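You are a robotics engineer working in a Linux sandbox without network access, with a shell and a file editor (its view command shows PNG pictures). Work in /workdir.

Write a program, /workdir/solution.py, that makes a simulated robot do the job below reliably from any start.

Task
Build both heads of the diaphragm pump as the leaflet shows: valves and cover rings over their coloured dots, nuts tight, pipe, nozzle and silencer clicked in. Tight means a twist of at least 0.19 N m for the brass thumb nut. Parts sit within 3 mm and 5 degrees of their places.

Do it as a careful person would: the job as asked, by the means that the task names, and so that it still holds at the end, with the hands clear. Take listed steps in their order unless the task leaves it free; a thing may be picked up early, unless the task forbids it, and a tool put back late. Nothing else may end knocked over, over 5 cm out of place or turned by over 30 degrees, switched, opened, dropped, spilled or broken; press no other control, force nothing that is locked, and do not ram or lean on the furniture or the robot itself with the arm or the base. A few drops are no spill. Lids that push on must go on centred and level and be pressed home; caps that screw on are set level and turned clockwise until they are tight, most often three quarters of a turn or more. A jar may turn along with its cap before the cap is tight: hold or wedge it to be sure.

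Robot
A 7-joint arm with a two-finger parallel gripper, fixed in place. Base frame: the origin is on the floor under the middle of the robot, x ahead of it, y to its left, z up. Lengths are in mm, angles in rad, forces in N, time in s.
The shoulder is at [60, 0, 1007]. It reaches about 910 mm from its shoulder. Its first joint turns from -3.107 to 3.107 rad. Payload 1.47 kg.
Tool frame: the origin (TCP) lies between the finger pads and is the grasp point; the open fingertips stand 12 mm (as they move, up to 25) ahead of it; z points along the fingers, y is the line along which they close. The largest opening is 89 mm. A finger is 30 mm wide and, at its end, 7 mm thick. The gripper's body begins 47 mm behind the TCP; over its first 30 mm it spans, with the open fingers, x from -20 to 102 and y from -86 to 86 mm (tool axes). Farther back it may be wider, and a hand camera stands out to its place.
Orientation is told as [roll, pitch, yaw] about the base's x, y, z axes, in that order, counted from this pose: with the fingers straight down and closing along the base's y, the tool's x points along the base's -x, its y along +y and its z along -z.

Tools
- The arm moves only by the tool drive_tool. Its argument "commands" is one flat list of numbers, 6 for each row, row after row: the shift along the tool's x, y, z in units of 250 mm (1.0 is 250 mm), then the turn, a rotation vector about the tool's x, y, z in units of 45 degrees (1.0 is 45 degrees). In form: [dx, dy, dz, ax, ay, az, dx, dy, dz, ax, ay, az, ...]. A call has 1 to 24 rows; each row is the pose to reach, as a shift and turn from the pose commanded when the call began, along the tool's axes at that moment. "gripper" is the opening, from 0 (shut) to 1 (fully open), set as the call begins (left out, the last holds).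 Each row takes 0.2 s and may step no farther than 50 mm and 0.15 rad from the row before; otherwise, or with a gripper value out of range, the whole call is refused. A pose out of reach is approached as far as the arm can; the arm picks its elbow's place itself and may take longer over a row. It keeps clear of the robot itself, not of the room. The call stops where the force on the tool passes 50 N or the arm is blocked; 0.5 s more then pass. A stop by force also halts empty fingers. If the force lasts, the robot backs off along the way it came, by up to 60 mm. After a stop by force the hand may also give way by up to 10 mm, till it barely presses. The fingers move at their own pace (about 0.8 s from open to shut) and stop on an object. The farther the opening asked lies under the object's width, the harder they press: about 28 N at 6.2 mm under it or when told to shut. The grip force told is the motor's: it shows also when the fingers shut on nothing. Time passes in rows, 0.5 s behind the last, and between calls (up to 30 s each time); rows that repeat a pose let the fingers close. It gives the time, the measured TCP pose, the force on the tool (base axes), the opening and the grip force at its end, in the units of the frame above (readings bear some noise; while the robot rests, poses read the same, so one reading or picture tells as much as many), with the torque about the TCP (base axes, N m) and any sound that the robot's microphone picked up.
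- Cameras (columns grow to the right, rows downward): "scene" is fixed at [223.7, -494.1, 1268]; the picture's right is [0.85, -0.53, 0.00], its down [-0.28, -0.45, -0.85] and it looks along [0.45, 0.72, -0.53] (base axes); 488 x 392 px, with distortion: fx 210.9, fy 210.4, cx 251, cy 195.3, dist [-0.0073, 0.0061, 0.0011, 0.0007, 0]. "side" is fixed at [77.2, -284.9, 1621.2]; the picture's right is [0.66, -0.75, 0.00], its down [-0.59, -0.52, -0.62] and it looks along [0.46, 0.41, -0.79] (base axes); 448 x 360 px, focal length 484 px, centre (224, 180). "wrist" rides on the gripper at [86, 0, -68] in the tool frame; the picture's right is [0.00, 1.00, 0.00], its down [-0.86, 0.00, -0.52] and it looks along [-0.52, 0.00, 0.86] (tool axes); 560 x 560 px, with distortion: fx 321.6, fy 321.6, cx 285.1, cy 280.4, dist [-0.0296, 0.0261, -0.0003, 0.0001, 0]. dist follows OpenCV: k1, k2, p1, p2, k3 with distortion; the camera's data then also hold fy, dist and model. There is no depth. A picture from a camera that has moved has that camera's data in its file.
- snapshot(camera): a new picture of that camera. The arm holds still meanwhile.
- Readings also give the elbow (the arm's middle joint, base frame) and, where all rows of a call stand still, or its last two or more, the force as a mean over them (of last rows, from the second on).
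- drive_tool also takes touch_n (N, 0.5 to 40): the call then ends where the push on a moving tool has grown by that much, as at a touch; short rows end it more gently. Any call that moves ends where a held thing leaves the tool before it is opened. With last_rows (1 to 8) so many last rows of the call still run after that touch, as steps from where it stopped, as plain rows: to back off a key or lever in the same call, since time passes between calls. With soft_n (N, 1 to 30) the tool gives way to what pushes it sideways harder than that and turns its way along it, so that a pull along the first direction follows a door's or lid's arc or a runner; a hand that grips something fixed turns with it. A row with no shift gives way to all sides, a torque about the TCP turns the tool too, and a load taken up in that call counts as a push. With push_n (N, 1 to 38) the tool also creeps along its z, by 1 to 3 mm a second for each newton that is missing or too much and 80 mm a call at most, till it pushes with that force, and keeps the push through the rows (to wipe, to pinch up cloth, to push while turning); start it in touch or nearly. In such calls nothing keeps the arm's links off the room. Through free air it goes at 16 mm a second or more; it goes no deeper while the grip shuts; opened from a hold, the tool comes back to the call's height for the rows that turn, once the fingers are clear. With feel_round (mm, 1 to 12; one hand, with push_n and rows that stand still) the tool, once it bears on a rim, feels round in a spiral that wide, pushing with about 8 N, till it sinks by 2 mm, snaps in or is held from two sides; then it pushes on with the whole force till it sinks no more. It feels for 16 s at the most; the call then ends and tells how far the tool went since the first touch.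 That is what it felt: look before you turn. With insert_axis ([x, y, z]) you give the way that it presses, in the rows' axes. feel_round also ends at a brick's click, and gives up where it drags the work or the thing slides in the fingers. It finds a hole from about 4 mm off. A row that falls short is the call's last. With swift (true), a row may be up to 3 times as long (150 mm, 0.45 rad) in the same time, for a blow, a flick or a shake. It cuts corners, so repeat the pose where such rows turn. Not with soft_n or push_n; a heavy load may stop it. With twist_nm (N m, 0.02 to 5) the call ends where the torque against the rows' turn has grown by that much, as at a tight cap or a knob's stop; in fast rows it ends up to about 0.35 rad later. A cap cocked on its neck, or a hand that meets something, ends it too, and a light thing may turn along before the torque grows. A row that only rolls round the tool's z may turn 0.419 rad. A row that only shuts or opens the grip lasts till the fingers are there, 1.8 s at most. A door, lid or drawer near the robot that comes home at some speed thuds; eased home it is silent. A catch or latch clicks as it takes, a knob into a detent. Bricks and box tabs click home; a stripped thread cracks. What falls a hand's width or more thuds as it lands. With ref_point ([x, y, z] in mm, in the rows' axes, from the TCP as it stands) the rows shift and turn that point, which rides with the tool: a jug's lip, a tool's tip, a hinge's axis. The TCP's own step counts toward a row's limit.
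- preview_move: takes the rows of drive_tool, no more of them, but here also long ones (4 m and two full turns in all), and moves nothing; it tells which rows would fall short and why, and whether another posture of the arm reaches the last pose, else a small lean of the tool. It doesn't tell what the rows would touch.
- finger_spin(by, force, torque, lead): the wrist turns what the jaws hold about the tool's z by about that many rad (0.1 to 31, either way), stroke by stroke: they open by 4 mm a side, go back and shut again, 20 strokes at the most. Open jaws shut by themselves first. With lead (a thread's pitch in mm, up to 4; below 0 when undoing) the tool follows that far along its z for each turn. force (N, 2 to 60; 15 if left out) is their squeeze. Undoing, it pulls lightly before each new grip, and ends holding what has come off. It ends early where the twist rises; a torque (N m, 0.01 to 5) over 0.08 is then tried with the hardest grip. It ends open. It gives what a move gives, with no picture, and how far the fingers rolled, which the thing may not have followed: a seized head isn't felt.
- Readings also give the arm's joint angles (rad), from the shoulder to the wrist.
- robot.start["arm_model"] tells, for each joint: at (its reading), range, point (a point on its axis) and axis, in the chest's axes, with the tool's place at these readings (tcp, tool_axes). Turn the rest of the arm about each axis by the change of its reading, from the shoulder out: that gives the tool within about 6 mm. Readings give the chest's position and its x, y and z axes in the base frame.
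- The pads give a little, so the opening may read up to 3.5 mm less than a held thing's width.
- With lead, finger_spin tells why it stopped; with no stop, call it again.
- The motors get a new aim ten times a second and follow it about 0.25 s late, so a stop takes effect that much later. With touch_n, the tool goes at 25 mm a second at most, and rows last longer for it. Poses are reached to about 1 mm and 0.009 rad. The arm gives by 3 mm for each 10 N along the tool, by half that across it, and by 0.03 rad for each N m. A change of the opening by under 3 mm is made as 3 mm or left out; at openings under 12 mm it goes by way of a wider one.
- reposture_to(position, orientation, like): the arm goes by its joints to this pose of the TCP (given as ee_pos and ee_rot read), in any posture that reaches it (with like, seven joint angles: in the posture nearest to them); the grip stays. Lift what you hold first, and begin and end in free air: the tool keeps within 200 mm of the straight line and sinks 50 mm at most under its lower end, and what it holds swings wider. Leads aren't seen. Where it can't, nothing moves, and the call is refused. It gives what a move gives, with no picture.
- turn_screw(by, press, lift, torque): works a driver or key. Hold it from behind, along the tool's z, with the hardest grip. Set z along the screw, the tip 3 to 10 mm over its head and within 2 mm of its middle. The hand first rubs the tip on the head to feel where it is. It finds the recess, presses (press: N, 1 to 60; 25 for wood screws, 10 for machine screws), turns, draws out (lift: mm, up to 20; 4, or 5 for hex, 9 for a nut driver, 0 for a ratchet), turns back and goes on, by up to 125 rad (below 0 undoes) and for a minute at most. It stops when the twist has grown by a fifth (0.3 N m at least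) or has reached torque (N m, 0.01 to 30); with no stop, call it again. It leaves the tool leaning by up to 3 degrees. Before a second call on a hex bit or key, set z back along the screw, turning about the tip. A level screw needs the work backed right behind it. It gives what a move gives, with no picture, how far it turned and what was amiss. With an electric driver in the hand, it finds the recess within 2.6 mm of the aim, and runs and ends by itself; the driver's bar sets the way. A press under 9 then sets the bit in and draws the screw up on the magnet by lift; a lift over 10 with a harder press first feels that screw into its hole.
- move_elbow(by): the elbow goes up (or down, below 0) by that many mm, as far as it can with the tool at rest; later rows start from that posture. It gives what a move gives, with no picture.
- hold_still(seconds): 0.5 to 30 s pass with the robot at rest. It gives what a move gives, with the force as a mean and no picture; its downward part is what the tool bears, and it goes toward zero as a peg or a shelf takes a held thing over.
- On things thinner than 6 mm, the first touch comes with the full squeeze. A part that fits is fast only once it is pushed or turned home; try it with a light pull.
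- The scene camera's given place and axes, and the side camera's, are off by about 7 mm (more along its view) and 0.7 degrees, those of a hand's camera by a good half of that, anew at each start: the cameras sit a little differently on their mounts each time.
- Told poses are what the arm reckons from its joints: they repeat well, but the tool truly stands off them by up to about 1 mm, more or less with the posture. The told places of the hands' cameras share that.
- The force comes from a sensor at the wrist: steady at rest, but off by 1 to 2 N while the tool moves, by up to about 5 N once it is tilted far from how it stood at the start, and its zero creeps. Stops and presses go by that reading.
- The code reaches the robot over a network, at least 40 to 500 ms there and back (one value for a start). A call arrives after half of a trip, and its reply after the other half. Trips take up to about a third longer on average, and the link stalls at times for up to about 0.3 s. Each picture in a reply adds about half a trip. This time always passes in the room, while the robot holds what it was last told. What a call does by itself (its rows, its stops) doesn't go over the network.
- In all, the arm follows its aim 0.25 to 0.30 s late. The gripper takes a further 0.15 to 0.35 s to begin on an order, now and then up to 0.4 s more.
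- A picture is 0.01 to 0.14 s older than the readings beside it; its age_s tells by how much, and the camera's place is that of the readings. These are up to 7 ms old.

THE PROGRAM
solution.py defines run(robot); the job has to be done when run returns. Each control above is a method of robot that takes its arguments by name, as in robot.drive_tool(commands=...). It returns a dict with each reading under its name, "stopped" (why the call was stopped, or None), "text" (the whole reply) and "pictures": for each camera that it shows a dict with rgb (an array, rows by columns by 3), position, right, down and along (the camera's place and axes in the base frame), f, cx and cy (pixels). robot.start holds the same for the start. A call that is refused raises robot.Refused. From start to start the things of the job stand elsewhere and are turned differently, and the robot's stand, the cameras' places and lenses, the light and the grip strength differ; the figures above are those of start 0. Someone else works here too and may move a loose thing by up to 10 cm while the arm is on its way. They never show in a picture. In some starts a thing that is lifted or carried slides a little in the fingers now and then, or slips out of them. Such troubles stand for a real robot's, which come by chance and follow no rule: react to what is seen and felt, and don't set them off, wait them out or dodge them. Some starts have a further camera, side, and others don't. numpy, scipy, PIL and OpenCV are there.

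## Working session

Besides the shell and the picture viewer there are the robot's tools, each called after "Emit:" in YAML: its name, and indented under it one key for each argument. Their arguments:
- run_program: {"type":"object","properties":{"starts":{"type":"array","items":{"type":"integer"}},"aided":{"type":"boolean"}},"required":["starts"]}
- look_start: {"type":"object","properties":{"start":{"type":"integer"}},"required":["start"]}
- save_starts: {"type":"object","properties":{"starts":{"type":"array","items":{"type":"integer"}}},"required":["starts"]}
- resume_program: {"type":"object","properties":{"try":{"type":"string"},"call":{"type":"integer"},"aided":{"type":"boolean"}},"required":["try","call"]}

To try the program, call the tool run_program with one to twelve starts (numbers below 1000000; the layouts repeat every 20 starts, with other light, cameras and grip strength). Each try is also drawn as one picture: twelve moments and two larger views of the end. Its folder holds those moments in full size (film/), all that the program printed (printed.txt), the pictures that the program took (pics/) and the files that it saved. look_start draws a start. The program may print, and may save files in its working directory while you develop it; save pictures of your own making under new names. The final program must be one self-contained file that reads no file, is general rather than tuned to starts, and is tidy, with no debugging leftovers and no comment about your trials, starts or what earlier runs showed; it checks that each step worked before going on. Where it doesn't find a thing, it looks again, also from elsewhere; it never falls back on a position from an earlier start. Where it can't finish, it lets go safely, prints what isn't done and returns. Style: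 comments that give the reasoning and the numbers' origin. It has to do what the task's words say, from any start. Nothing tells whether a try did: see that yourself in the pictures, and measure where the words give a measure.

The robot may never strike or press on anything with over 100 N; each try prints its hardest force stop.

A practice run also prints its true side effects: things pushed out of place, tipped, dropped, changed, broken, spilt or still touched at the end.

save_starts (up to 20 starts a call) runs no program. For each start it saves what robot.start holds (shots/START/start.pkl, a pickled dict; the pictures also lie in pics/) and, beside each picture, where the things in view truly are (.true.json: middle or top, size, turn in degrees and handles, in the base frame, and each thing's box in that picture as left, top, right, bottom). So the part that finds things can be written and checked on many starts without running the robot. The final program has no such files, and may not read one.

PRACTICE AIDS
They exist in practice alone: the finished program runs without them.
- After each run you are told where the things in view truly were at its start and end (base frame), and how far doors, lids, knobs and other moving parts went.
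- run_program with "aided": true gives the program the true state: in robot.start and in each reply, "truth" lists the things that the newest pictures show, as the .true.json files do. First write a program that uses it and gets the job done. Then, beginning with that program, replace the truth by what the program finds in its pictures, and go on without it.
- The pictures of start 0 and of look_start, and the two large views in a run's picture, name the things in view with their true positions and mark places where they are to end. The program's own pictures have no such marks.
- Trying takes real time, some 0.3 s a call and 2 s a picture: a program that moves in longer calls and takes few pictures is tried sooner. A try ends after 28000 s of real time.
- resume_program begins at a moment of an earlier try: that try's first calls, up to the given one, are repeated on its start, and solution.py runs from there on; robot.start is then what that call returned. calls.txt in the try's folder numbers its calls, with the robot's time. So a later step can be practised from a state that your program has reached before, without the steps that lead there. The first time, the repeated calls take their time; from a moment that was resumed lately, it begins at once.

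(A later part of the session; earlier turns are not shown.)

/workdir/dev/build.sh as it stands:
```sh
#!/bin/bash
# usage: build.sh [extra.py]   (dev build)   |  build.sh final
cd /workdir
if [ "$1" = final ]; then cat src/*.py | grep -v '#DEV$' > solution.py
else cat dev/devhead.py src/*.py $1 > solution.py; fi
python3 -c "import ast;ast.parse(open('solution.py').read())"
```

```bash
cd /workdir && cat src/70_building.py
```

```text
# ---------------------------------------------------------------------------
# Building the pump
# ---------------------------------------------------------------------------

# Where the camera looks down from: distance from the shoulder, bearing in
# degrees and the last joint's angle. Near the robot the hand is turned
# sideways, so that the fingers don't hide the bench's front edge.
SURVEY = [(400, 62, 1.3), (310, 22, 1.3), (310, -12, -1.3), (400, -42, -1.3),
          (610, -28, 0), (610, -3, 0), (610, 22, 0), (610, 47, 0)]
SURVEY_HEIGHT = 470.0
# Views of the crankcase from all round: distance, the last joint's angle and pitch.
CALIBRATION = [(260, -1.6, 0.54), (230, -1.9, -0.1), (230, 0, 0), (240, 1.9, -0.1), (230, 1.6, 0.5)]
# Views of a fallen part from four sides and from above: the last joint's angle and pitch.
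ALL_ROUND = [(-2.3, -0.2), (-0.8, -0.2), (0.8, -0.2), (1.5, 0.5), (2.3, -0.2)]
ROOM = 18                       # mm kept from things on the way; three times what a swing may stray
TOLERANCE = 3.0                 # mm: the task's
# N m, call by call: a third over what the task calls tight. The pads slip
# at about 0.3; where they do so sooner, a tenth over will do.
NUT_TORQUES = (0.25, 0.25, 0.25, 0.25, 0.21)
SNAP_FORCE = 47.0               # N: push fits take up to 45, and the arm stops at 50
PATIENCE = 20                   # moves in a row that fit no part; a trouble counts as three


class Builder:
    def __init__(self, robot):
        self.robot, self.arm, self.bench = robot, Arm(robot), Bench()
        self.part, self.grip = None, None       # the part in the fingers, and how it was taken
        self.held = None                        # its pose in the tool frame
        self.surveys, self.free_force = 0, np.zeros(3)

    # -- Getting about ------------------------------------------------------

    def moving_points(self, pose):
        points = arm_points(pose, self.arm.gap)
        return np.vstack([points, apply(pose @ self.held, self.part.kind.shape.skin)]) if self.part else points

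    def clear_height(self, pose, things):
        """The tool's height, from this pose upward, at which the hand and its part pass clear of things.

        An empty hand keeps over the pump. A part is carried low, so that it wouldn't fall
        far, but higher than any loose part, since those may have been moved.
        """
        floor = self.bench.z + (COVER_H + 10 if self.part else assembly_of(self.bench.fitted).top + 20)
        pose = raised(pose, max(floor - self.moving_points(pose)[:, 2].min(), 0))
        while clearance(self.moving_points(pose), things, ROOM) < ROOM:
            pose = raised(pose, 15)
        return pose[2, 3]

    def rise(self):
        arm = self.arm
        height = self.clear_height(arm.pose, self.bench.things())
        if height > arm.position[2] + 1:
            arm.go(within_reach(at_height(arm.aim, height)), 25)

    def corners_to(self, goal, level):
        """The way on the level. The hand straightens if its lean would strain the arm, and keeps off the leaflet."""
        def way():
            return [pose for ends in zip(corners, corners[1:]) for pose in path_between(*ends, 30)][:-1]

        corners = [within_reach(at_height(pose, level)) for pose in (self.arm.aim, goal)]
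        if not all(map(is_easy, way())):
            corners[1:1] = [within_reach(tool_pose(pose[:3, 3], tool_angles(pose)[0])) for pose in corners]
        leaflets, middle = [(LEAFLET, pose) for pose in self.bench.leaflets], len(corners) // 2
        if any(clearance(self.moving_points(pose), leaflets, 15) < 15 for pose in way()):
            corners[middle:middle] = [drawn_in(pose, max(radius_of(pose) - 480, 0))
                                      for pose in corners[middle - 1:middle + 1]]
        return corners

    def travel(self, goal, gap=None):
        """Up, across in steps that rise before what is in the way, and gently down to goal."""
        arm, things = self.arm, self.bench.things()
        self.rise()
        if gap is not None:
            arm.set_gap(gap)
        level = arm.position[2] if self.part else self.clear_height(at_height(arm.pose, self.bench.z), things)
        corners = self.corners_to(goal, level)
        for last, corner in zip(corners, corners[1:]):
            for pose in path_between(last, corner, 15):
                height = self.clear_height(at_height(pose, level), things)
                if height > level + 1:
                    if apart(arm.aim, last) > 5 or np.abs(arm.aim - last)[:3, :3].max() > 0.05:
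                        arm.glide(within_reach(at_height(last, level)))
                    arm.go(within_reach(at_height(last, height)), 25)
                last, level = pose, max(level, height)
            arm.glide(within_reach(at_height(corner, level)))
        arm.go(goal, 20, touch_n=LIGHT_TOUCH + 1.5)

    # -- Looking ------------------------------------------------------------

    def survey(self):
        """Maps the bench, and searches for the parts that are lost."""
        bench, views = self.bench, self.survey_views()
        correction = bench.find_case(views, self.arm.correction)
        if not bench.is_measured:
            self.calibrate(correction)
            for view in views:
                view.camera = view.told @ self.arm.correction
        bench.find_tray(views)
        if bench.first_views:
            bench.check_parts(views)
        else:
            bench.find_parts(views)
        check_map(self)  #DEV
        for part in list(bench.lost):
            for foot in bench.likely_feet(views, part)[:4]:
                if self.examine(part, foot):
                    break
                bench.searched.append(foot)

    def survey_views(self):
        """Each further survey looks from somewhat different places."""
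        arm = self.arm
        nearer, turn = ((0, 0), (45, 9), (-25, -9))[self.surveys % 3]
        self.surveys += 1
        poses = []
        for radius, degrees, wrist in SURVEY:
            angle = np.radians(degrees + turn)
            point = np.r_[SHOULDER[:2] + (radius - nearer) * np.array([np.cos(angle), np.sin(angle)]), self.bench.z]
            poses.append(aimed_at(point, SURVEY_HEIGHT, wrist, 0.54))
        self.rise()
        arm.glide(within_reach(tool_pose((*arm.position[:2], poses[0][2, 3]), tool_angles(arm.pose)[0])))
        arm.set_gap(0)
        views = []
        for pose in poses:
            arm.swing(pose)
            views.append(arm.look())
        return views

    def calibrate(self, correction):
        """Measures the wrist camera's mount and the bench's height on the crankcase."""
        arm, bench = self.arm, self.bench
        arm.set_gap(FULL_GAP)
        views = []
        for distance, wrist, pitch in CALIBRATION:
            arm.glide(aimed_at(bench.case[:3, 3] + (0, 0, 80), distance, wrist, pitch))
            views.append(arm.look())
        correction, case, share = calibrate(views, CASE, bench.case, correction, 20)
        log("calibrated", correction[:3, 3], case[:3, 3], np.degrees(yaw_of(case)), share)  #DEV
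        if share < 0.6:
            raise Trouble("the camera could not be calibrated")
        arm.correction, bench.z, bench.case = correction, case[2, 3], frame(*case[:3, 3], yaw_of(case))
        bench.is_measured = True

    def look_round(self, foot, kind):
        """Close views from all round, each as near as the hand can get over a part that may stand on end."""
        views, obstacles = [], self.bench.obstacles()
        for wrist, pitch in ALL_ROUND:
            for distance in np.arange(150 + 2 * kind.radius, 400, 25):
                pose = aimed_at(foot + (0, 0, kind.radius / 2), distance, wrist, pitch)
                points = arm_points(pose, FULL_GAP)
                if (is_easy(pose) and points[:, 2].min() > foot[2] + 2 * kind.radius + ROOM
                        and clearance(points, obstacles, ROOM) == ROOM):
                    self.travel(pose, FULL_GAP)
                    views.append(self.arm.look())
                    break
        return views

    def examine(self, part, foot):
        """Looks for a lost part near foot and measures how it lies. Returns whether it is there."""
        bench, kind = self.bench, part.kind
        views = self.look_round(foot, kind)
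        if len(views) < 2:
            return False
        fit = locate(views, kind, foot, bench.obstacles(), bench.middles())
        pose = settled(kind, fit.pose, bench.z)
        if kind.is_plate and not colours_suit(views, kind, pose):
            pose = pose @ frame(yaw=PI)
        is_there = fit.share > 0.6 and fit.count > 40 and colours_suit(views, kind, pose)
        log("EXAMINED", kind.name, foot, apply(pose, kind.middle), np.degrees(lean_of(pose)), fit.share, fit.count, len(views), is_there)  #DEV
        for view in views[:2]: overlay(view, [(kind.shape, pose, bench.obstacles())], f"examined{views.index(view)}")  #DEV
        if is_there:
            bench.leave(part, pose)
        return is_there

    def measure_held(self, view):
        """Measures how the held part has slid along the fingers. Returns whether it was seen.

        It may also tip about the line between the pads. One view can hardly
        tell that from its distance, so a tip counts only if it suits clearly better.
        """
        pads = inverse(self.held) @ frame(z=tip_reach(self.arm.gap) - 4)
        straight, tipped = (max((Fit([view], self.part.kind.shape, view.tool @ frame(z=slide) @ self.held,
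                                     [0.08, 0.1, 2, 0.002, tip, 0.004], pivot=pads) for slide in (0, 3, 6, 9)),
                                key=lambda fit: fit.share) for tip in (0.002, 0.1))
        fit = tipped if tipped.share > straight.share + 0.12 else straight
        shape = self.part.kind.shape; log("  tipped?", tipped.step * DEG, tipped.share, straight.share)  #DEV
        log("in hand", (inverse(view.tool) @ fit.pose - self.held)[:3, 3], fit.step[3:] * 57.3, fit.share, fit.count)  #DEV
        if fit.share < 0.5: overlay(view, [(shape, fit.pose, ())], "askew")  #DEV
        if fit.share > 0.4:
            self.held = inverse(view.tool) @ fit.pose
        return fit.share > 0.25

    def measure_seat(self, view, seat, others):
        """The seat's pose. Blocks and covers have 0.7 mm of play on the studs, so their holes are measured too."""
        bench = self.bench
        whole = Fit([view], assembly_of(bench.fitted), bench.case, [3, 3, 0.7, 0, 0, 0.02], others,
                    reaches=(8, 5, 3, 2, 1.5))
        log("pump", whole.step * DEG, whole.share, whole.count)  #DEV
        if whole.share < 0.4:
            overlay(view, [(assembly_of(bench.fitted), whole.pose, others)], "nocase")  #DEV
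            raise Trouble("the crankcase is no longer where it was seen")
        bench.case = at_height(whole.pose, bench.z)
        origins, spread = [], [0.6, 0.6, 0, 0, 0, 0.004]
        for guide in seat.guides:
            rest = assembly_of(other for other in bench.fitted if other is not guide)
            fit = Fit([view], guide.kind.shape, whole.pose @ guide.pose, spread, [(rest, whole.pose), *others],
                      reaches=(3, 2, 1.5))
            origins.append(apply(fit.pose, seat.offset - guide.offset))
            log("guide", fit.step * DEG, fit.share, fit.count)  #DEV
        if not seat.guides:
            rest = [(other.kind.shape, whole.pose @ other.pose) for other in bench.fitted]
            whole = Fit([view], CASE, whole.pose, spread, rest + list(others), reaches=(3, 2, 1.5))
            origins.append(apply(whole.pose, seat.offset))
            log("guide", whole.step * DEG, whole.share, whole.count)  #DEV
        return frame(*np.mean(origins, axis=0), yaw_of(whole.pose))

    def measure_seated(self, part, seat):
        """Measures a part that has been left in its seat. Returns its height over it."""
        bench, shape, view = self.bench, part.kind.shape, self.arm.look()
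        target = self.measure_seat(view, seat, [(shape, part.pose)])
        others = [(assembly_of(bench.fitted), target @ inverse(seat.pose))]
        fit = max((Fit([view], shape, raised(target, lift), [0.4, 0.4, 3, 0, 0, 0.005], others) for lift in (0, 4, 8)),
                  key=lambda fit: fit.share)
        height = fit.pose[2, 3] - target[2, 3]
        log("SEATED", seat.kind.name, fit.step[:2], height, fit.share, fit.count)  #DEV
        if fit.share < 0.5 or abs(height) > seat.rest + 2: overlay(view, [(shape, fit.pose, others)], "seated")  #DEV
        is_seen = fit.share >= 0.4 and colours_suit([view], part.kind, fit.pose)
        if not is_seen or not -TOLERANCE < height < seat.rest + TOLERANCE:
            bench.lose(part, part.pose)
            raise Trouble(f"the {part.kind.name} does not sit right")
        part.pose = fit.pose
        return height

    # -- Taking and leaving -------------------------------------------------

    def pick(self, part, grip, pose):
        """Takes the part, whose frame is at pose, and lifts it off the bench or out of its pocket."""
        arm, hover = self.arm, grip.retreat(pose, HOVER) @ pose @ grip.tool
        self.travel(hover, grip.opening)
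        try:
            pose = self.close_on(part, grip, pose)
        except Trouble:
            self.bench.lose(part, pose)
            arm.set_gap(grip.opening)
            arm.move(hover, 5, touch_n=8)
            raise
        self.bench.take(part)
        self.part, self.grip, self.held = part, grip, inverse(arm.pose) @ pose
        part.pose, part.is_fast, arm.holds = pose, False, True
        arm.go(raised(arm.aim, part.kind.below + 6), 4)

    def close_on(self, part, grip, pose):
        """Measures the part from where the hand hovers, and grips it. Returns its pose in the shut fingers."""
        arm, kind, others = self.arm, part.kind, self.bench.obstacles(part)
        pivot, turn = level_pivot(kind, pose), 0 if part.is_upright and not kind.period else 0.05
        views = [arm.look()]
        seen = Fit(views, kind.shape, pose, [4, 4, 0, 0, 0, turn], others, pivot, (12, 7, 4, 2, 1.5))
        log("seen", kind.name, seen.step * DEG, seen.share, seen.count, "grip", np.round(tool_angles(grip.tool), 2), grip.opening)  #DEV
        if seen.share < 0.5 or not colours_suit(views, kind, seen.pose):
            overlay(views[0], [(kind.shape, seen.pose, others)], "unseen")  #DEV
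            raise Trouble(f"the {kind.name} is no longer where it was seen")
        grasp = seen.pose @ grip.tool
        arm.go(grip.retreat(seen.pose, 8) @ grasp, 5, touch_n=LIGHT_TOUCH)
        # Low grips come within 2 mm of the bench, so the fingers may touch it at the very end.
        if arm.move(grasp, 4, touch_n=LIGHT_TOUCH) and np.linalg.norm(arm.position - grasp[:3, 3]) > 2:
            raise Trouble(f"the fingers met something on their way to the {kind.name}")
        # Two views from different heights tell the part's height, which one alone would mix up with its x.
        views.append(arm.look())
        seen = Fit(views, kind.shape, seen.pose, [1, 1, 0.7, 0, 0, turn], others, pivot)
        arm.set_gap(0)
        log("gripped", seen.step * DEG, seen.share, arm.gap, arm.force)  #DEV
        if abs(arm.gap - grip.width) > 3.5:
            raise Trouble(f"the fingers missed the {kind.name}")
        # The fingers push the part along the line on which they close.
        along_fingers = inverse(seen.pose) @ frame(*apply(seen.pose, kind.middle), tool_angles(arm.pose)[0])
        closed = Fit([arm.look()], kind.shape, seen.pose, [1, 2, 0, 0, 0, turn], others, along_fingers)
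        log("closed", closed.step * DEG, closed.share)  #DEV
        return closed.pose

    def let_go(self):
        """Opens just enough to draw back, and does so till the part can be seen."""
        arm, part = self.arm, self.part
        self.bench.leave(part, arm.pose @ self.held)
        self.part, arm.holds = None, False
        arm.set_gap(self.grip.release)
        arm.go(self.grip.retreat(part.pose, HOVER + 7) @ arm.aim, 10)

    def put_down(self, pose):
        """Sets the held part on the bench, by touch."""
        try:
            self.travel(raised(pose @ inverse(self.held), 15))
        except Trouble:
            self.bench.barred += [pose] if self.arm.holds else []
            raise
        self.measure_held(self.arm.look())
        self.free_force = self.arm.force
        self.arm.move(raised(pose @ inverse(self.held), -3), 1, touch_n=LIGHT_TOUCH)
        log("put down", (self.arm.pose @ self.held - pose)[:3, 3], self.arm.force)  #DEV
        self.relax()
        self.let_go()

    def move_aside(self, part):
        """Takes a part to a free spot and turns it toward upright; or a neighbour, if that keeps the fingers off it."""
        bench, wanted = self.bench, part
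        for part in [wanted] + bench.neighbours(wanted):
            plan = bench.plan_aside(part)
            if plan:
                break
        else:
            return self.push_out(wanted)
        grip, start, end = plan
        log("ASIDE", part.kind.name, start[:2, 3], end[:2, 3], np.degrees([lean_of(start), lean_of(end)]))  #DEV
        is_sure = part.is_upright and grip.is_upright and lean_of(end) < 0.01 and not part.kind.below
        self.pick(part, grip, start)
        self.put_down(end)
        part.pose = settled(part.kind, part.pose, bench.z)
        if not is_sure:
            self.find_again(part, part.pose)

    def push_out(self, part):
        """Slides a part that no grip gets at away from what it lies against."""
        arm, push = self.arm, self.bench.plan_push(part)
        if not push:
            raise Trouble(f"the fingers can't get at the {part.kind.name}")
        start, end = push
        log("PUSH", part.kind.name, start[:3, 3], end[:3, 3], np.degrees(tool_angles(start)))  #DEV
        self.travel(raised(start, 2 * part.kind.radius), 0)
        pose = part.pose
        self.bench.lose(part, pose)
        arm.move(start, 4, touch_n=LIGHT_TOUCH)
        if arm.position[2] < start[2, 3] + 3:
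            arm.move(at_height(end, arm.position[2]), 3, touch_n=8)
        pushed = frame(*(arm.position - start[:3, 3])[:2])
        arm.go(raised(frame(*3 * unit(start[:3, 3] - end[:3, 3])) @ arm.aim, 10), 5)
        self.find_again(part, pushed @ pose)

    def find_again(self, part, pose):
        """Measures a part that has been left at about that pose."""
        self.bench.lose(part, pose)
        if not self.examine(part, foot_of(part.kind, pose)):
            raise Trouble(f"the {part.kind.name} did not stay where it was put")

    # -- Fitting ------------------------------------------------------------

    def lower_into(self, goal, seat):
        """Feeds the held part into its guide, till it rests over goal. Returns whether it has got that far."""
        arm = self.arm

        def height():
            return arm.position[2] - goal[2, 3]

        arm.go(raised(goal, seat.entry + 3), 4, touch_n=LIGHT_TOUCH)
        self.free_force = arm.force
        arm.move(raised(goal, seat.entry - 4), 0.7, touch_n=LIGHT_TOUCH)
        log("entered", arm.position - goal[:3, 3], arm.force - self.free_force)  #DEV
        if not arm.reply["stopped"]:
            if height() > 20:
                arm.move(raised(goal, 15), 3, touch_n=8)
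            arm.move(raised(goal, seat.rest - 4), 1, touch_n=6)
            log("lowered", arm.position - goal[:3, 3], arm.force - self.free_force)  #DEV
        if height() > seat.rest + 2:
            down = arm.pose[:3, :3].T @ [0, 0, -1]
            arm.drive([arm.aim] * 3, push_n=8, feel_round=3, insert_axis=down.tolist())
            log("felt", arm.position - goal[:3, 3], arm.force - self.free_force)  #DEV
        if height() > seat.rest + 2:
            self.press(16, height())
        return height() < seat.rest + 2

    def press(self, limit, travel):
        """Pushes down harder and harder, till something snaps or up to limit N or travel mm.

        The arm bows outward under load, so the aim gives way to the side force.
        """
        arm = self.arm
        lowest, snaps = arm.position[2] - travel, arm.snaps
        for _ in range(40):
            push = arm.force - self.free_force
            if (arm.snaps > snaps or push[2] > limit - 1 or arm.position[2] < lowest
                    or arm.shift([*GIVE[:2] * push[:2], -min(1.3, GIVE[2] * (limit - push[2]))])):
                break
        log("pressed", arm.snaps > snaps, arm.position[2] - lowest - travel, arm.force - self.free_force)  #DEV
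        self.relax()

    def relax(self):
        """Takes the load off the hand, so that it doesn't jump when it opens."""
        for _ in range(4):
            push = self.arm.force - self.free_force
            if np.linalg.norm(push) < 3:
                return
            self.arm.shift(0.9 * GIVE * push)

    def press_from_above(self, part):
        """Presses on the part's top with shut fingers, where the pads would slide. Returns whether it snapped in."""
        arm, hover, snaps = self.arm, self.arm.aim, self.arm.snaps
        arm.set_gap(0)
        for x in (0, -28, 28) if part.kind is PIPE else (0,):
            if arm.snaps == snaps:
                top = apply(part.pose, (x, 0, part.kind.shape.top))
                touching = pose_of(top, hover[:3, :3]) @ frame(z=-tip_reach(0))
                arm.go(raised(touching, 8), 5, touch_n=LIGHT_TOUCH)
                self.free_force = arm.force
                arm.move(raised(touching, -4), 1, touch_n=LIGHT_TOUCH)
                self.press(SNAP_FORCE, 8)
                arm.go(raised(touching, 20), 10)
        arm.set_gap(part.kind.width + 26)
        arm.go(hover, 10)
        part.pressings += 1
        return arm.snaps > snaps

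    def tighten(self, nut, grip):
        """Spins the nut down its 1 mm thread; about six turns take it to the cover."""
        arm, hover = self.arm, self.arm.aim
        over_stud = tool_pose(apply(nut.pose, (0, 0, grip.tool[2, 3])), tool_angles(hover)[0])
        arm.go(over_stud, 4, touch_n=LIGHT_TOUCH)
        for torque in NUT_TORQUES:
            stopped = arm.note(self.robot.finger_spin(by=20, force=25, torque=torque, lead=1.0))
            log("spin", arm.position, arm.position - over_stud[:3, 3], arm.reply["ft_torque"], extra(arm.reply))  #DEV
            if stopped:
                break
        arm.go(at_height(arm.aim, hover[2, 3]), 10)
        arm.glide(hover)
        return "torque" in (stopped or "")

    def fit_part(self, part, plan):
        """Takes a part to its seat, and lowers it in by sight and touch."""
        arm, kind, seat = self.arm, part.kind, plan.sites[1].seat
        log("PART", kind.name, seat.offset, plan.cost, arm.reply["clock"])  #DEV
        self.pick(part, plan.grip, plan.poses[0])
        turned, snaps = inverse(plan.sites[1].pose) @ plan.poses[1], arm.snaps
        hover = raised(plan.poses[1] @ inverse(self.held), seat.entry + 20)
        self.travel(hover)
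        for _ in range(3):
            # One picture shows both the part and its seat, so the camera's errors cancel.
            view = arm.look()
            if not self.measure_held(view):
                raise Trouble(f"the {kind.name} hangs askew in the fingers")
            goal = self.measure_seat(view, seat, [(kind.shape, view.tool @ self.held)]) @ turned @ inverse(self.held)
            if self.lower_into(goal, seat):
                break
            log("RETRY", arm.position[2] - goal[2, 3])  #DEV
            arm.go(at_height(arm.pose, goal[2, 3] + seat.entry + 3), 4)
            arm.go(hover, 10, touch_n=8)
        else:
            raise Trouble(f"the {kind.name} would not go in")
        if kind in PLUGS and arm.snaps == snaps:
            # The fingertips bear on the nozzle's collar; on the others they slip at about 22 N.
            self.press(SNAP_FORCE if kind is NOZZLE else 17, arm.position[2] - goal[2, 3] + 4)
        part.is_fast = arm.snaps > snaps
        self.relax()
        self.let_go()
        self.finish(part, seat, plan.grip)

    def finish(self, part, seat, grip):
        """With the hand hovering over a part in its seat: makes it fast if need be, and checks that it is home."""
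        height = self.measure_seated(part, seat)
        if seat.rest and not part.is_fast:
            part.is_fast = self.tighten(part, grip) if part.kind is NUT else self.press_from_above(part)
            height = self.measure_seated(part, seat)
        # A snap tells more surely than the picture, which may put a plug 3 mm too high.
        # A plug that has twice borne more than any push fit takes was home already.
        has_snapped = part.is_fast and part.kind in PLUGS
        is_firm = part.is_fast or part.pressings > 1 or not seat.rest
        if not (has_snapped or is_firm and height < TOLERANCE):
            part.is_fast = False
            raise Trouble(f"the {part.kind.name} is not home")
        self.bench.take(part)
        self.bench.fitted.append(seat)

    # -- The whole job ------------------------------------------------------

    def do_next(self):
        """One move: finishes a part that is in its seat already, makes room, or fits the next part."""
        bench = self.bench
        for part in bench.loose:
            seat = bench.seat_under(part)
            plan = Plan([bench.seat_site(seat, part)]) if seat else None
            if plan and plan.grip:
                log("RIGHT THERE", part.kind.name)  #DEV
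                pose = at_height(plan.poses[0], part.pose[2, 3])
                self.travel(plan.grip.retreat(pose, HOVER + 7) @ pose @ plan.grip.tool, plan.grip.opening)
                return self.finish(part, seat, plan.grip)
        part, plan = None if bench.fitted else bench.crowded_part(), None
        if part is None:
            part, plan = bench.choose()
        return self.fit_part(part, plan) if plan else self.move_aside(part)

    def free_the_hand(self):
        """After a trouble: a part that is still held is put on a free spot. Either way it has to be looked for."""
        arm, bench, part = self.arm, self.bench, self.part
        if not part:
            return
        arm.holds = False
        arm.note(self.robot.hold_still(seconds=1.5), arm.aim)
        if arm.gap > EMPTY_GAP:
            arm.holds = True
            place = bench.place_for(part, self.grip, resting(part.kind, pose_of((0, 0, 0), part.pose[:3, :3])))
            self.put_down(part.pose if place is None else place)
            bench.lose(part, part.pose)
        else:
            self.part = None
            bench.lose(part, arm.pose @ self.held)

    def leave_off(self):
        """Sets down whatever is still held, and takes the hand well clear."""
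        arm = self.arm
        if arm.holds:
            arm.move(at_height(arm.pose, self.bench.z), 5, touch_n=LIGHT_TOUCH)
            self.let_go()
        self.part = None
        self.rise()
        arm.go(within_reach(raised(arm.aim, 80)))

    def build(self):
        bench, setbacks, is_mapped = self.bench, 0, False
        while bench.open_seats() and setbacks < PATIENCE:
            done = len(bench.fitted)
            try:
                if not is_mapped:
                    self.free_the_hand()
                    self.survey()
                    is_mapped = True
                self.do_next()
                setbacks = 0 if len(bench.fitted) > done else setbacks + 1
            except (Trouble, self.robot.Refused) as trouble:
                print(f"Trouble: {trouble}. Looking again.")
                log("TROUBLE", trouble)  #DEV
                dev_trouble(self)  #DEV
                setbacks, is_mapped = setbacks + 3, False
        try:
            self.leave_off()
        except (Trouble, self.robot.Refused) as trouble:
            print(f"The hand may not be clear: {trouble}.")
        for seat in (seat for step in bench.steps for seat in step if seat not in bench.fitted):
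            print(f"Not done: the {seat.kind.name} at ({seat.offset[0]:.0f}, {seat.offset[1]:.0f}) on the crankcase.")


def run(robot):
    robot = Recorder(robot)  #DEV
    Builder(robot).build()
```

```bash
cd /workdir && dev/build.sh && wc solution.py && cat dev/devhead.py && cat dev/sum.py
```

```text
  2198  14086 112323 solution.py
import pickle as _pk, numpy as _np, cv2 as _cv2, time as _time
_np.set_printoptions(precision=2,suppress=True,linewidth=250)
_LAST=[None]; _LOG=open('log.txt','w'); _REC=[]; _N=[0]; _PICS=[0]
def log(*a):
    print(f'[{len(_REC)}]',*[round(float(x),3) if isinstance(x,(float,_np.floating)) else x for x in a],file=_LOG,flush=True)
def extra(reply):
    std=('clock','ee_pos','ee_rot','contact_force','ft_torque','finger_gap','grasp_force','joint angles','elbow','chest','joints allow','truth','stops so far','mean force')
    return ' | '.join(l.replace('the force on the tool changed by as much as was asked','TOUCH').split('; the commanded')[0] for l in reply['text'].split('\n') if not l.startswith(std))
class Recorder:
    def __init__(s,robot):
        s._r=robot; s.start=robot.start; s.Refused=robot.Refused; s._f=open('rec.pkl','wb'); s._save('start',{},robot.start)
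    def _save(s,n,kw,o):
        q=dict(o); q['pictures']={c:{**p,'rgb':_cv2.imencode('.png',p['rgb'])[1]} for c,p in o['pictures'].items() if c=='wrist'}
        _pk.dump((n,kw,q),s._f); s._f.flush()
    def __getattr__(s,n):
        def f(**kw):
            t=_time.time(); o=getattr(s._r,n)(**kw); o['wall']=(t,_time.time()); _LAST[0]=o; _REC.append(n); s._save(n,kw,o); return o
        return f
def overlay(view,items,name,size=280):
    im=_cv2.resize(view.rgb.astype('uint8')[:,:,::-1],None,fx=2,fy=2,interpolation=_cv2.INTER_CUBIC)
    for shape,pose,others in items:
        for u in view.edges_of(shape,pose,others)[1]: _cv2.circle(im,tuple(int(a) for a in (u+.5)*2),1,(255,0,255),-1)
    _cv2.imwrite(f'o{len(_REC):04d}_{name}.jpg',im,[_cv2.IMWRITE_JPEG_QUALITY,88])
DEG=_np.array([1,1,1,57.3,57.3,57.3])
import os as _os
def check_map(b): log('map',[(p.kind.name[:6],p.pose[:2,3].round().tolist()) for p in b.bench.loose if p.pocket is None],b.arm.reply['clock'],_time.process_time())
def dev_trouble(b):
    try: overlay(View(b.robot.snapshot(camera="wrist")["pictures"]["wrist"],b.arm.gap,b.arm.correction),[],"trouble")
    except Exception as e: log('no picture',e)
import sys,re,glob
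# compact per-part summary of a run's log
for run in sys.argv[1:]:
  for d in sorted(glob.glob('/workdir/runs/'+run)):
    print('==',d.split('/')[-1]); line=''
    for l in open(d+'/log.txt'):
        m=re.match(r'\[(\d+)\]\s+(.*)',l.rstrip())
        if not m: continue
        n,t=m[1],re.sub(r'\s+',' ',m[2]).replace('[ ','[').replace(' ]',']')
        v=[float(x) for x in re.findall(r'-?\d+\.?\d*(?:e-?\d+)?',t)]
        if t.startswith(('PART','ASIDE','RIGHT')): print(line); line=f'[{n}] '+t.split('[')[0].replace('PART ','')[:18]
        elif t.startswith('seen'): line+=f' s{v[6]:.1f}'
        elif t.startswith('gripped'): line+=f' z{v[2]:+.1f}'
        elif t.startswith('in hand'): line+=f' h({v[0]:.1f},{v[2]:.1f},{v[4]:.1f}°,{v[6]:.1f})'
        elif t.startswith('entered'): line+=f' e({v[0]:.1f},{v[1]:.1f},{v[2]:.1f})'
        elif t.startswith('lowered'): line+=f' l{v[2]:.1f}'
        elif t.startswith('felt'): line+=f' FELT({v[0]:.1f},{v[1]:.1f},{v[2]:.1f})'
        elif t.startswith('pressed'): line+=f' p{"SNAP" if "True" in t else ""}({v[0]:.1f},{v[3]:.0f}N)'
        elif t.startswith('spin'): line+=f' spin{v[2]:.0f}'+('T' if 'torque' in t else '')
        elif t.startswith('RETRY'): line+=' RETRY'
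        elif t.startswith('SEATED'): line+=f' ={v[2]:.1f}/{v[3]:.1f}'
        elif t.startswith(('TROUBLE','NOTE')): line+=f'\n   [{n}] '+t[:110]
    print(line)
```

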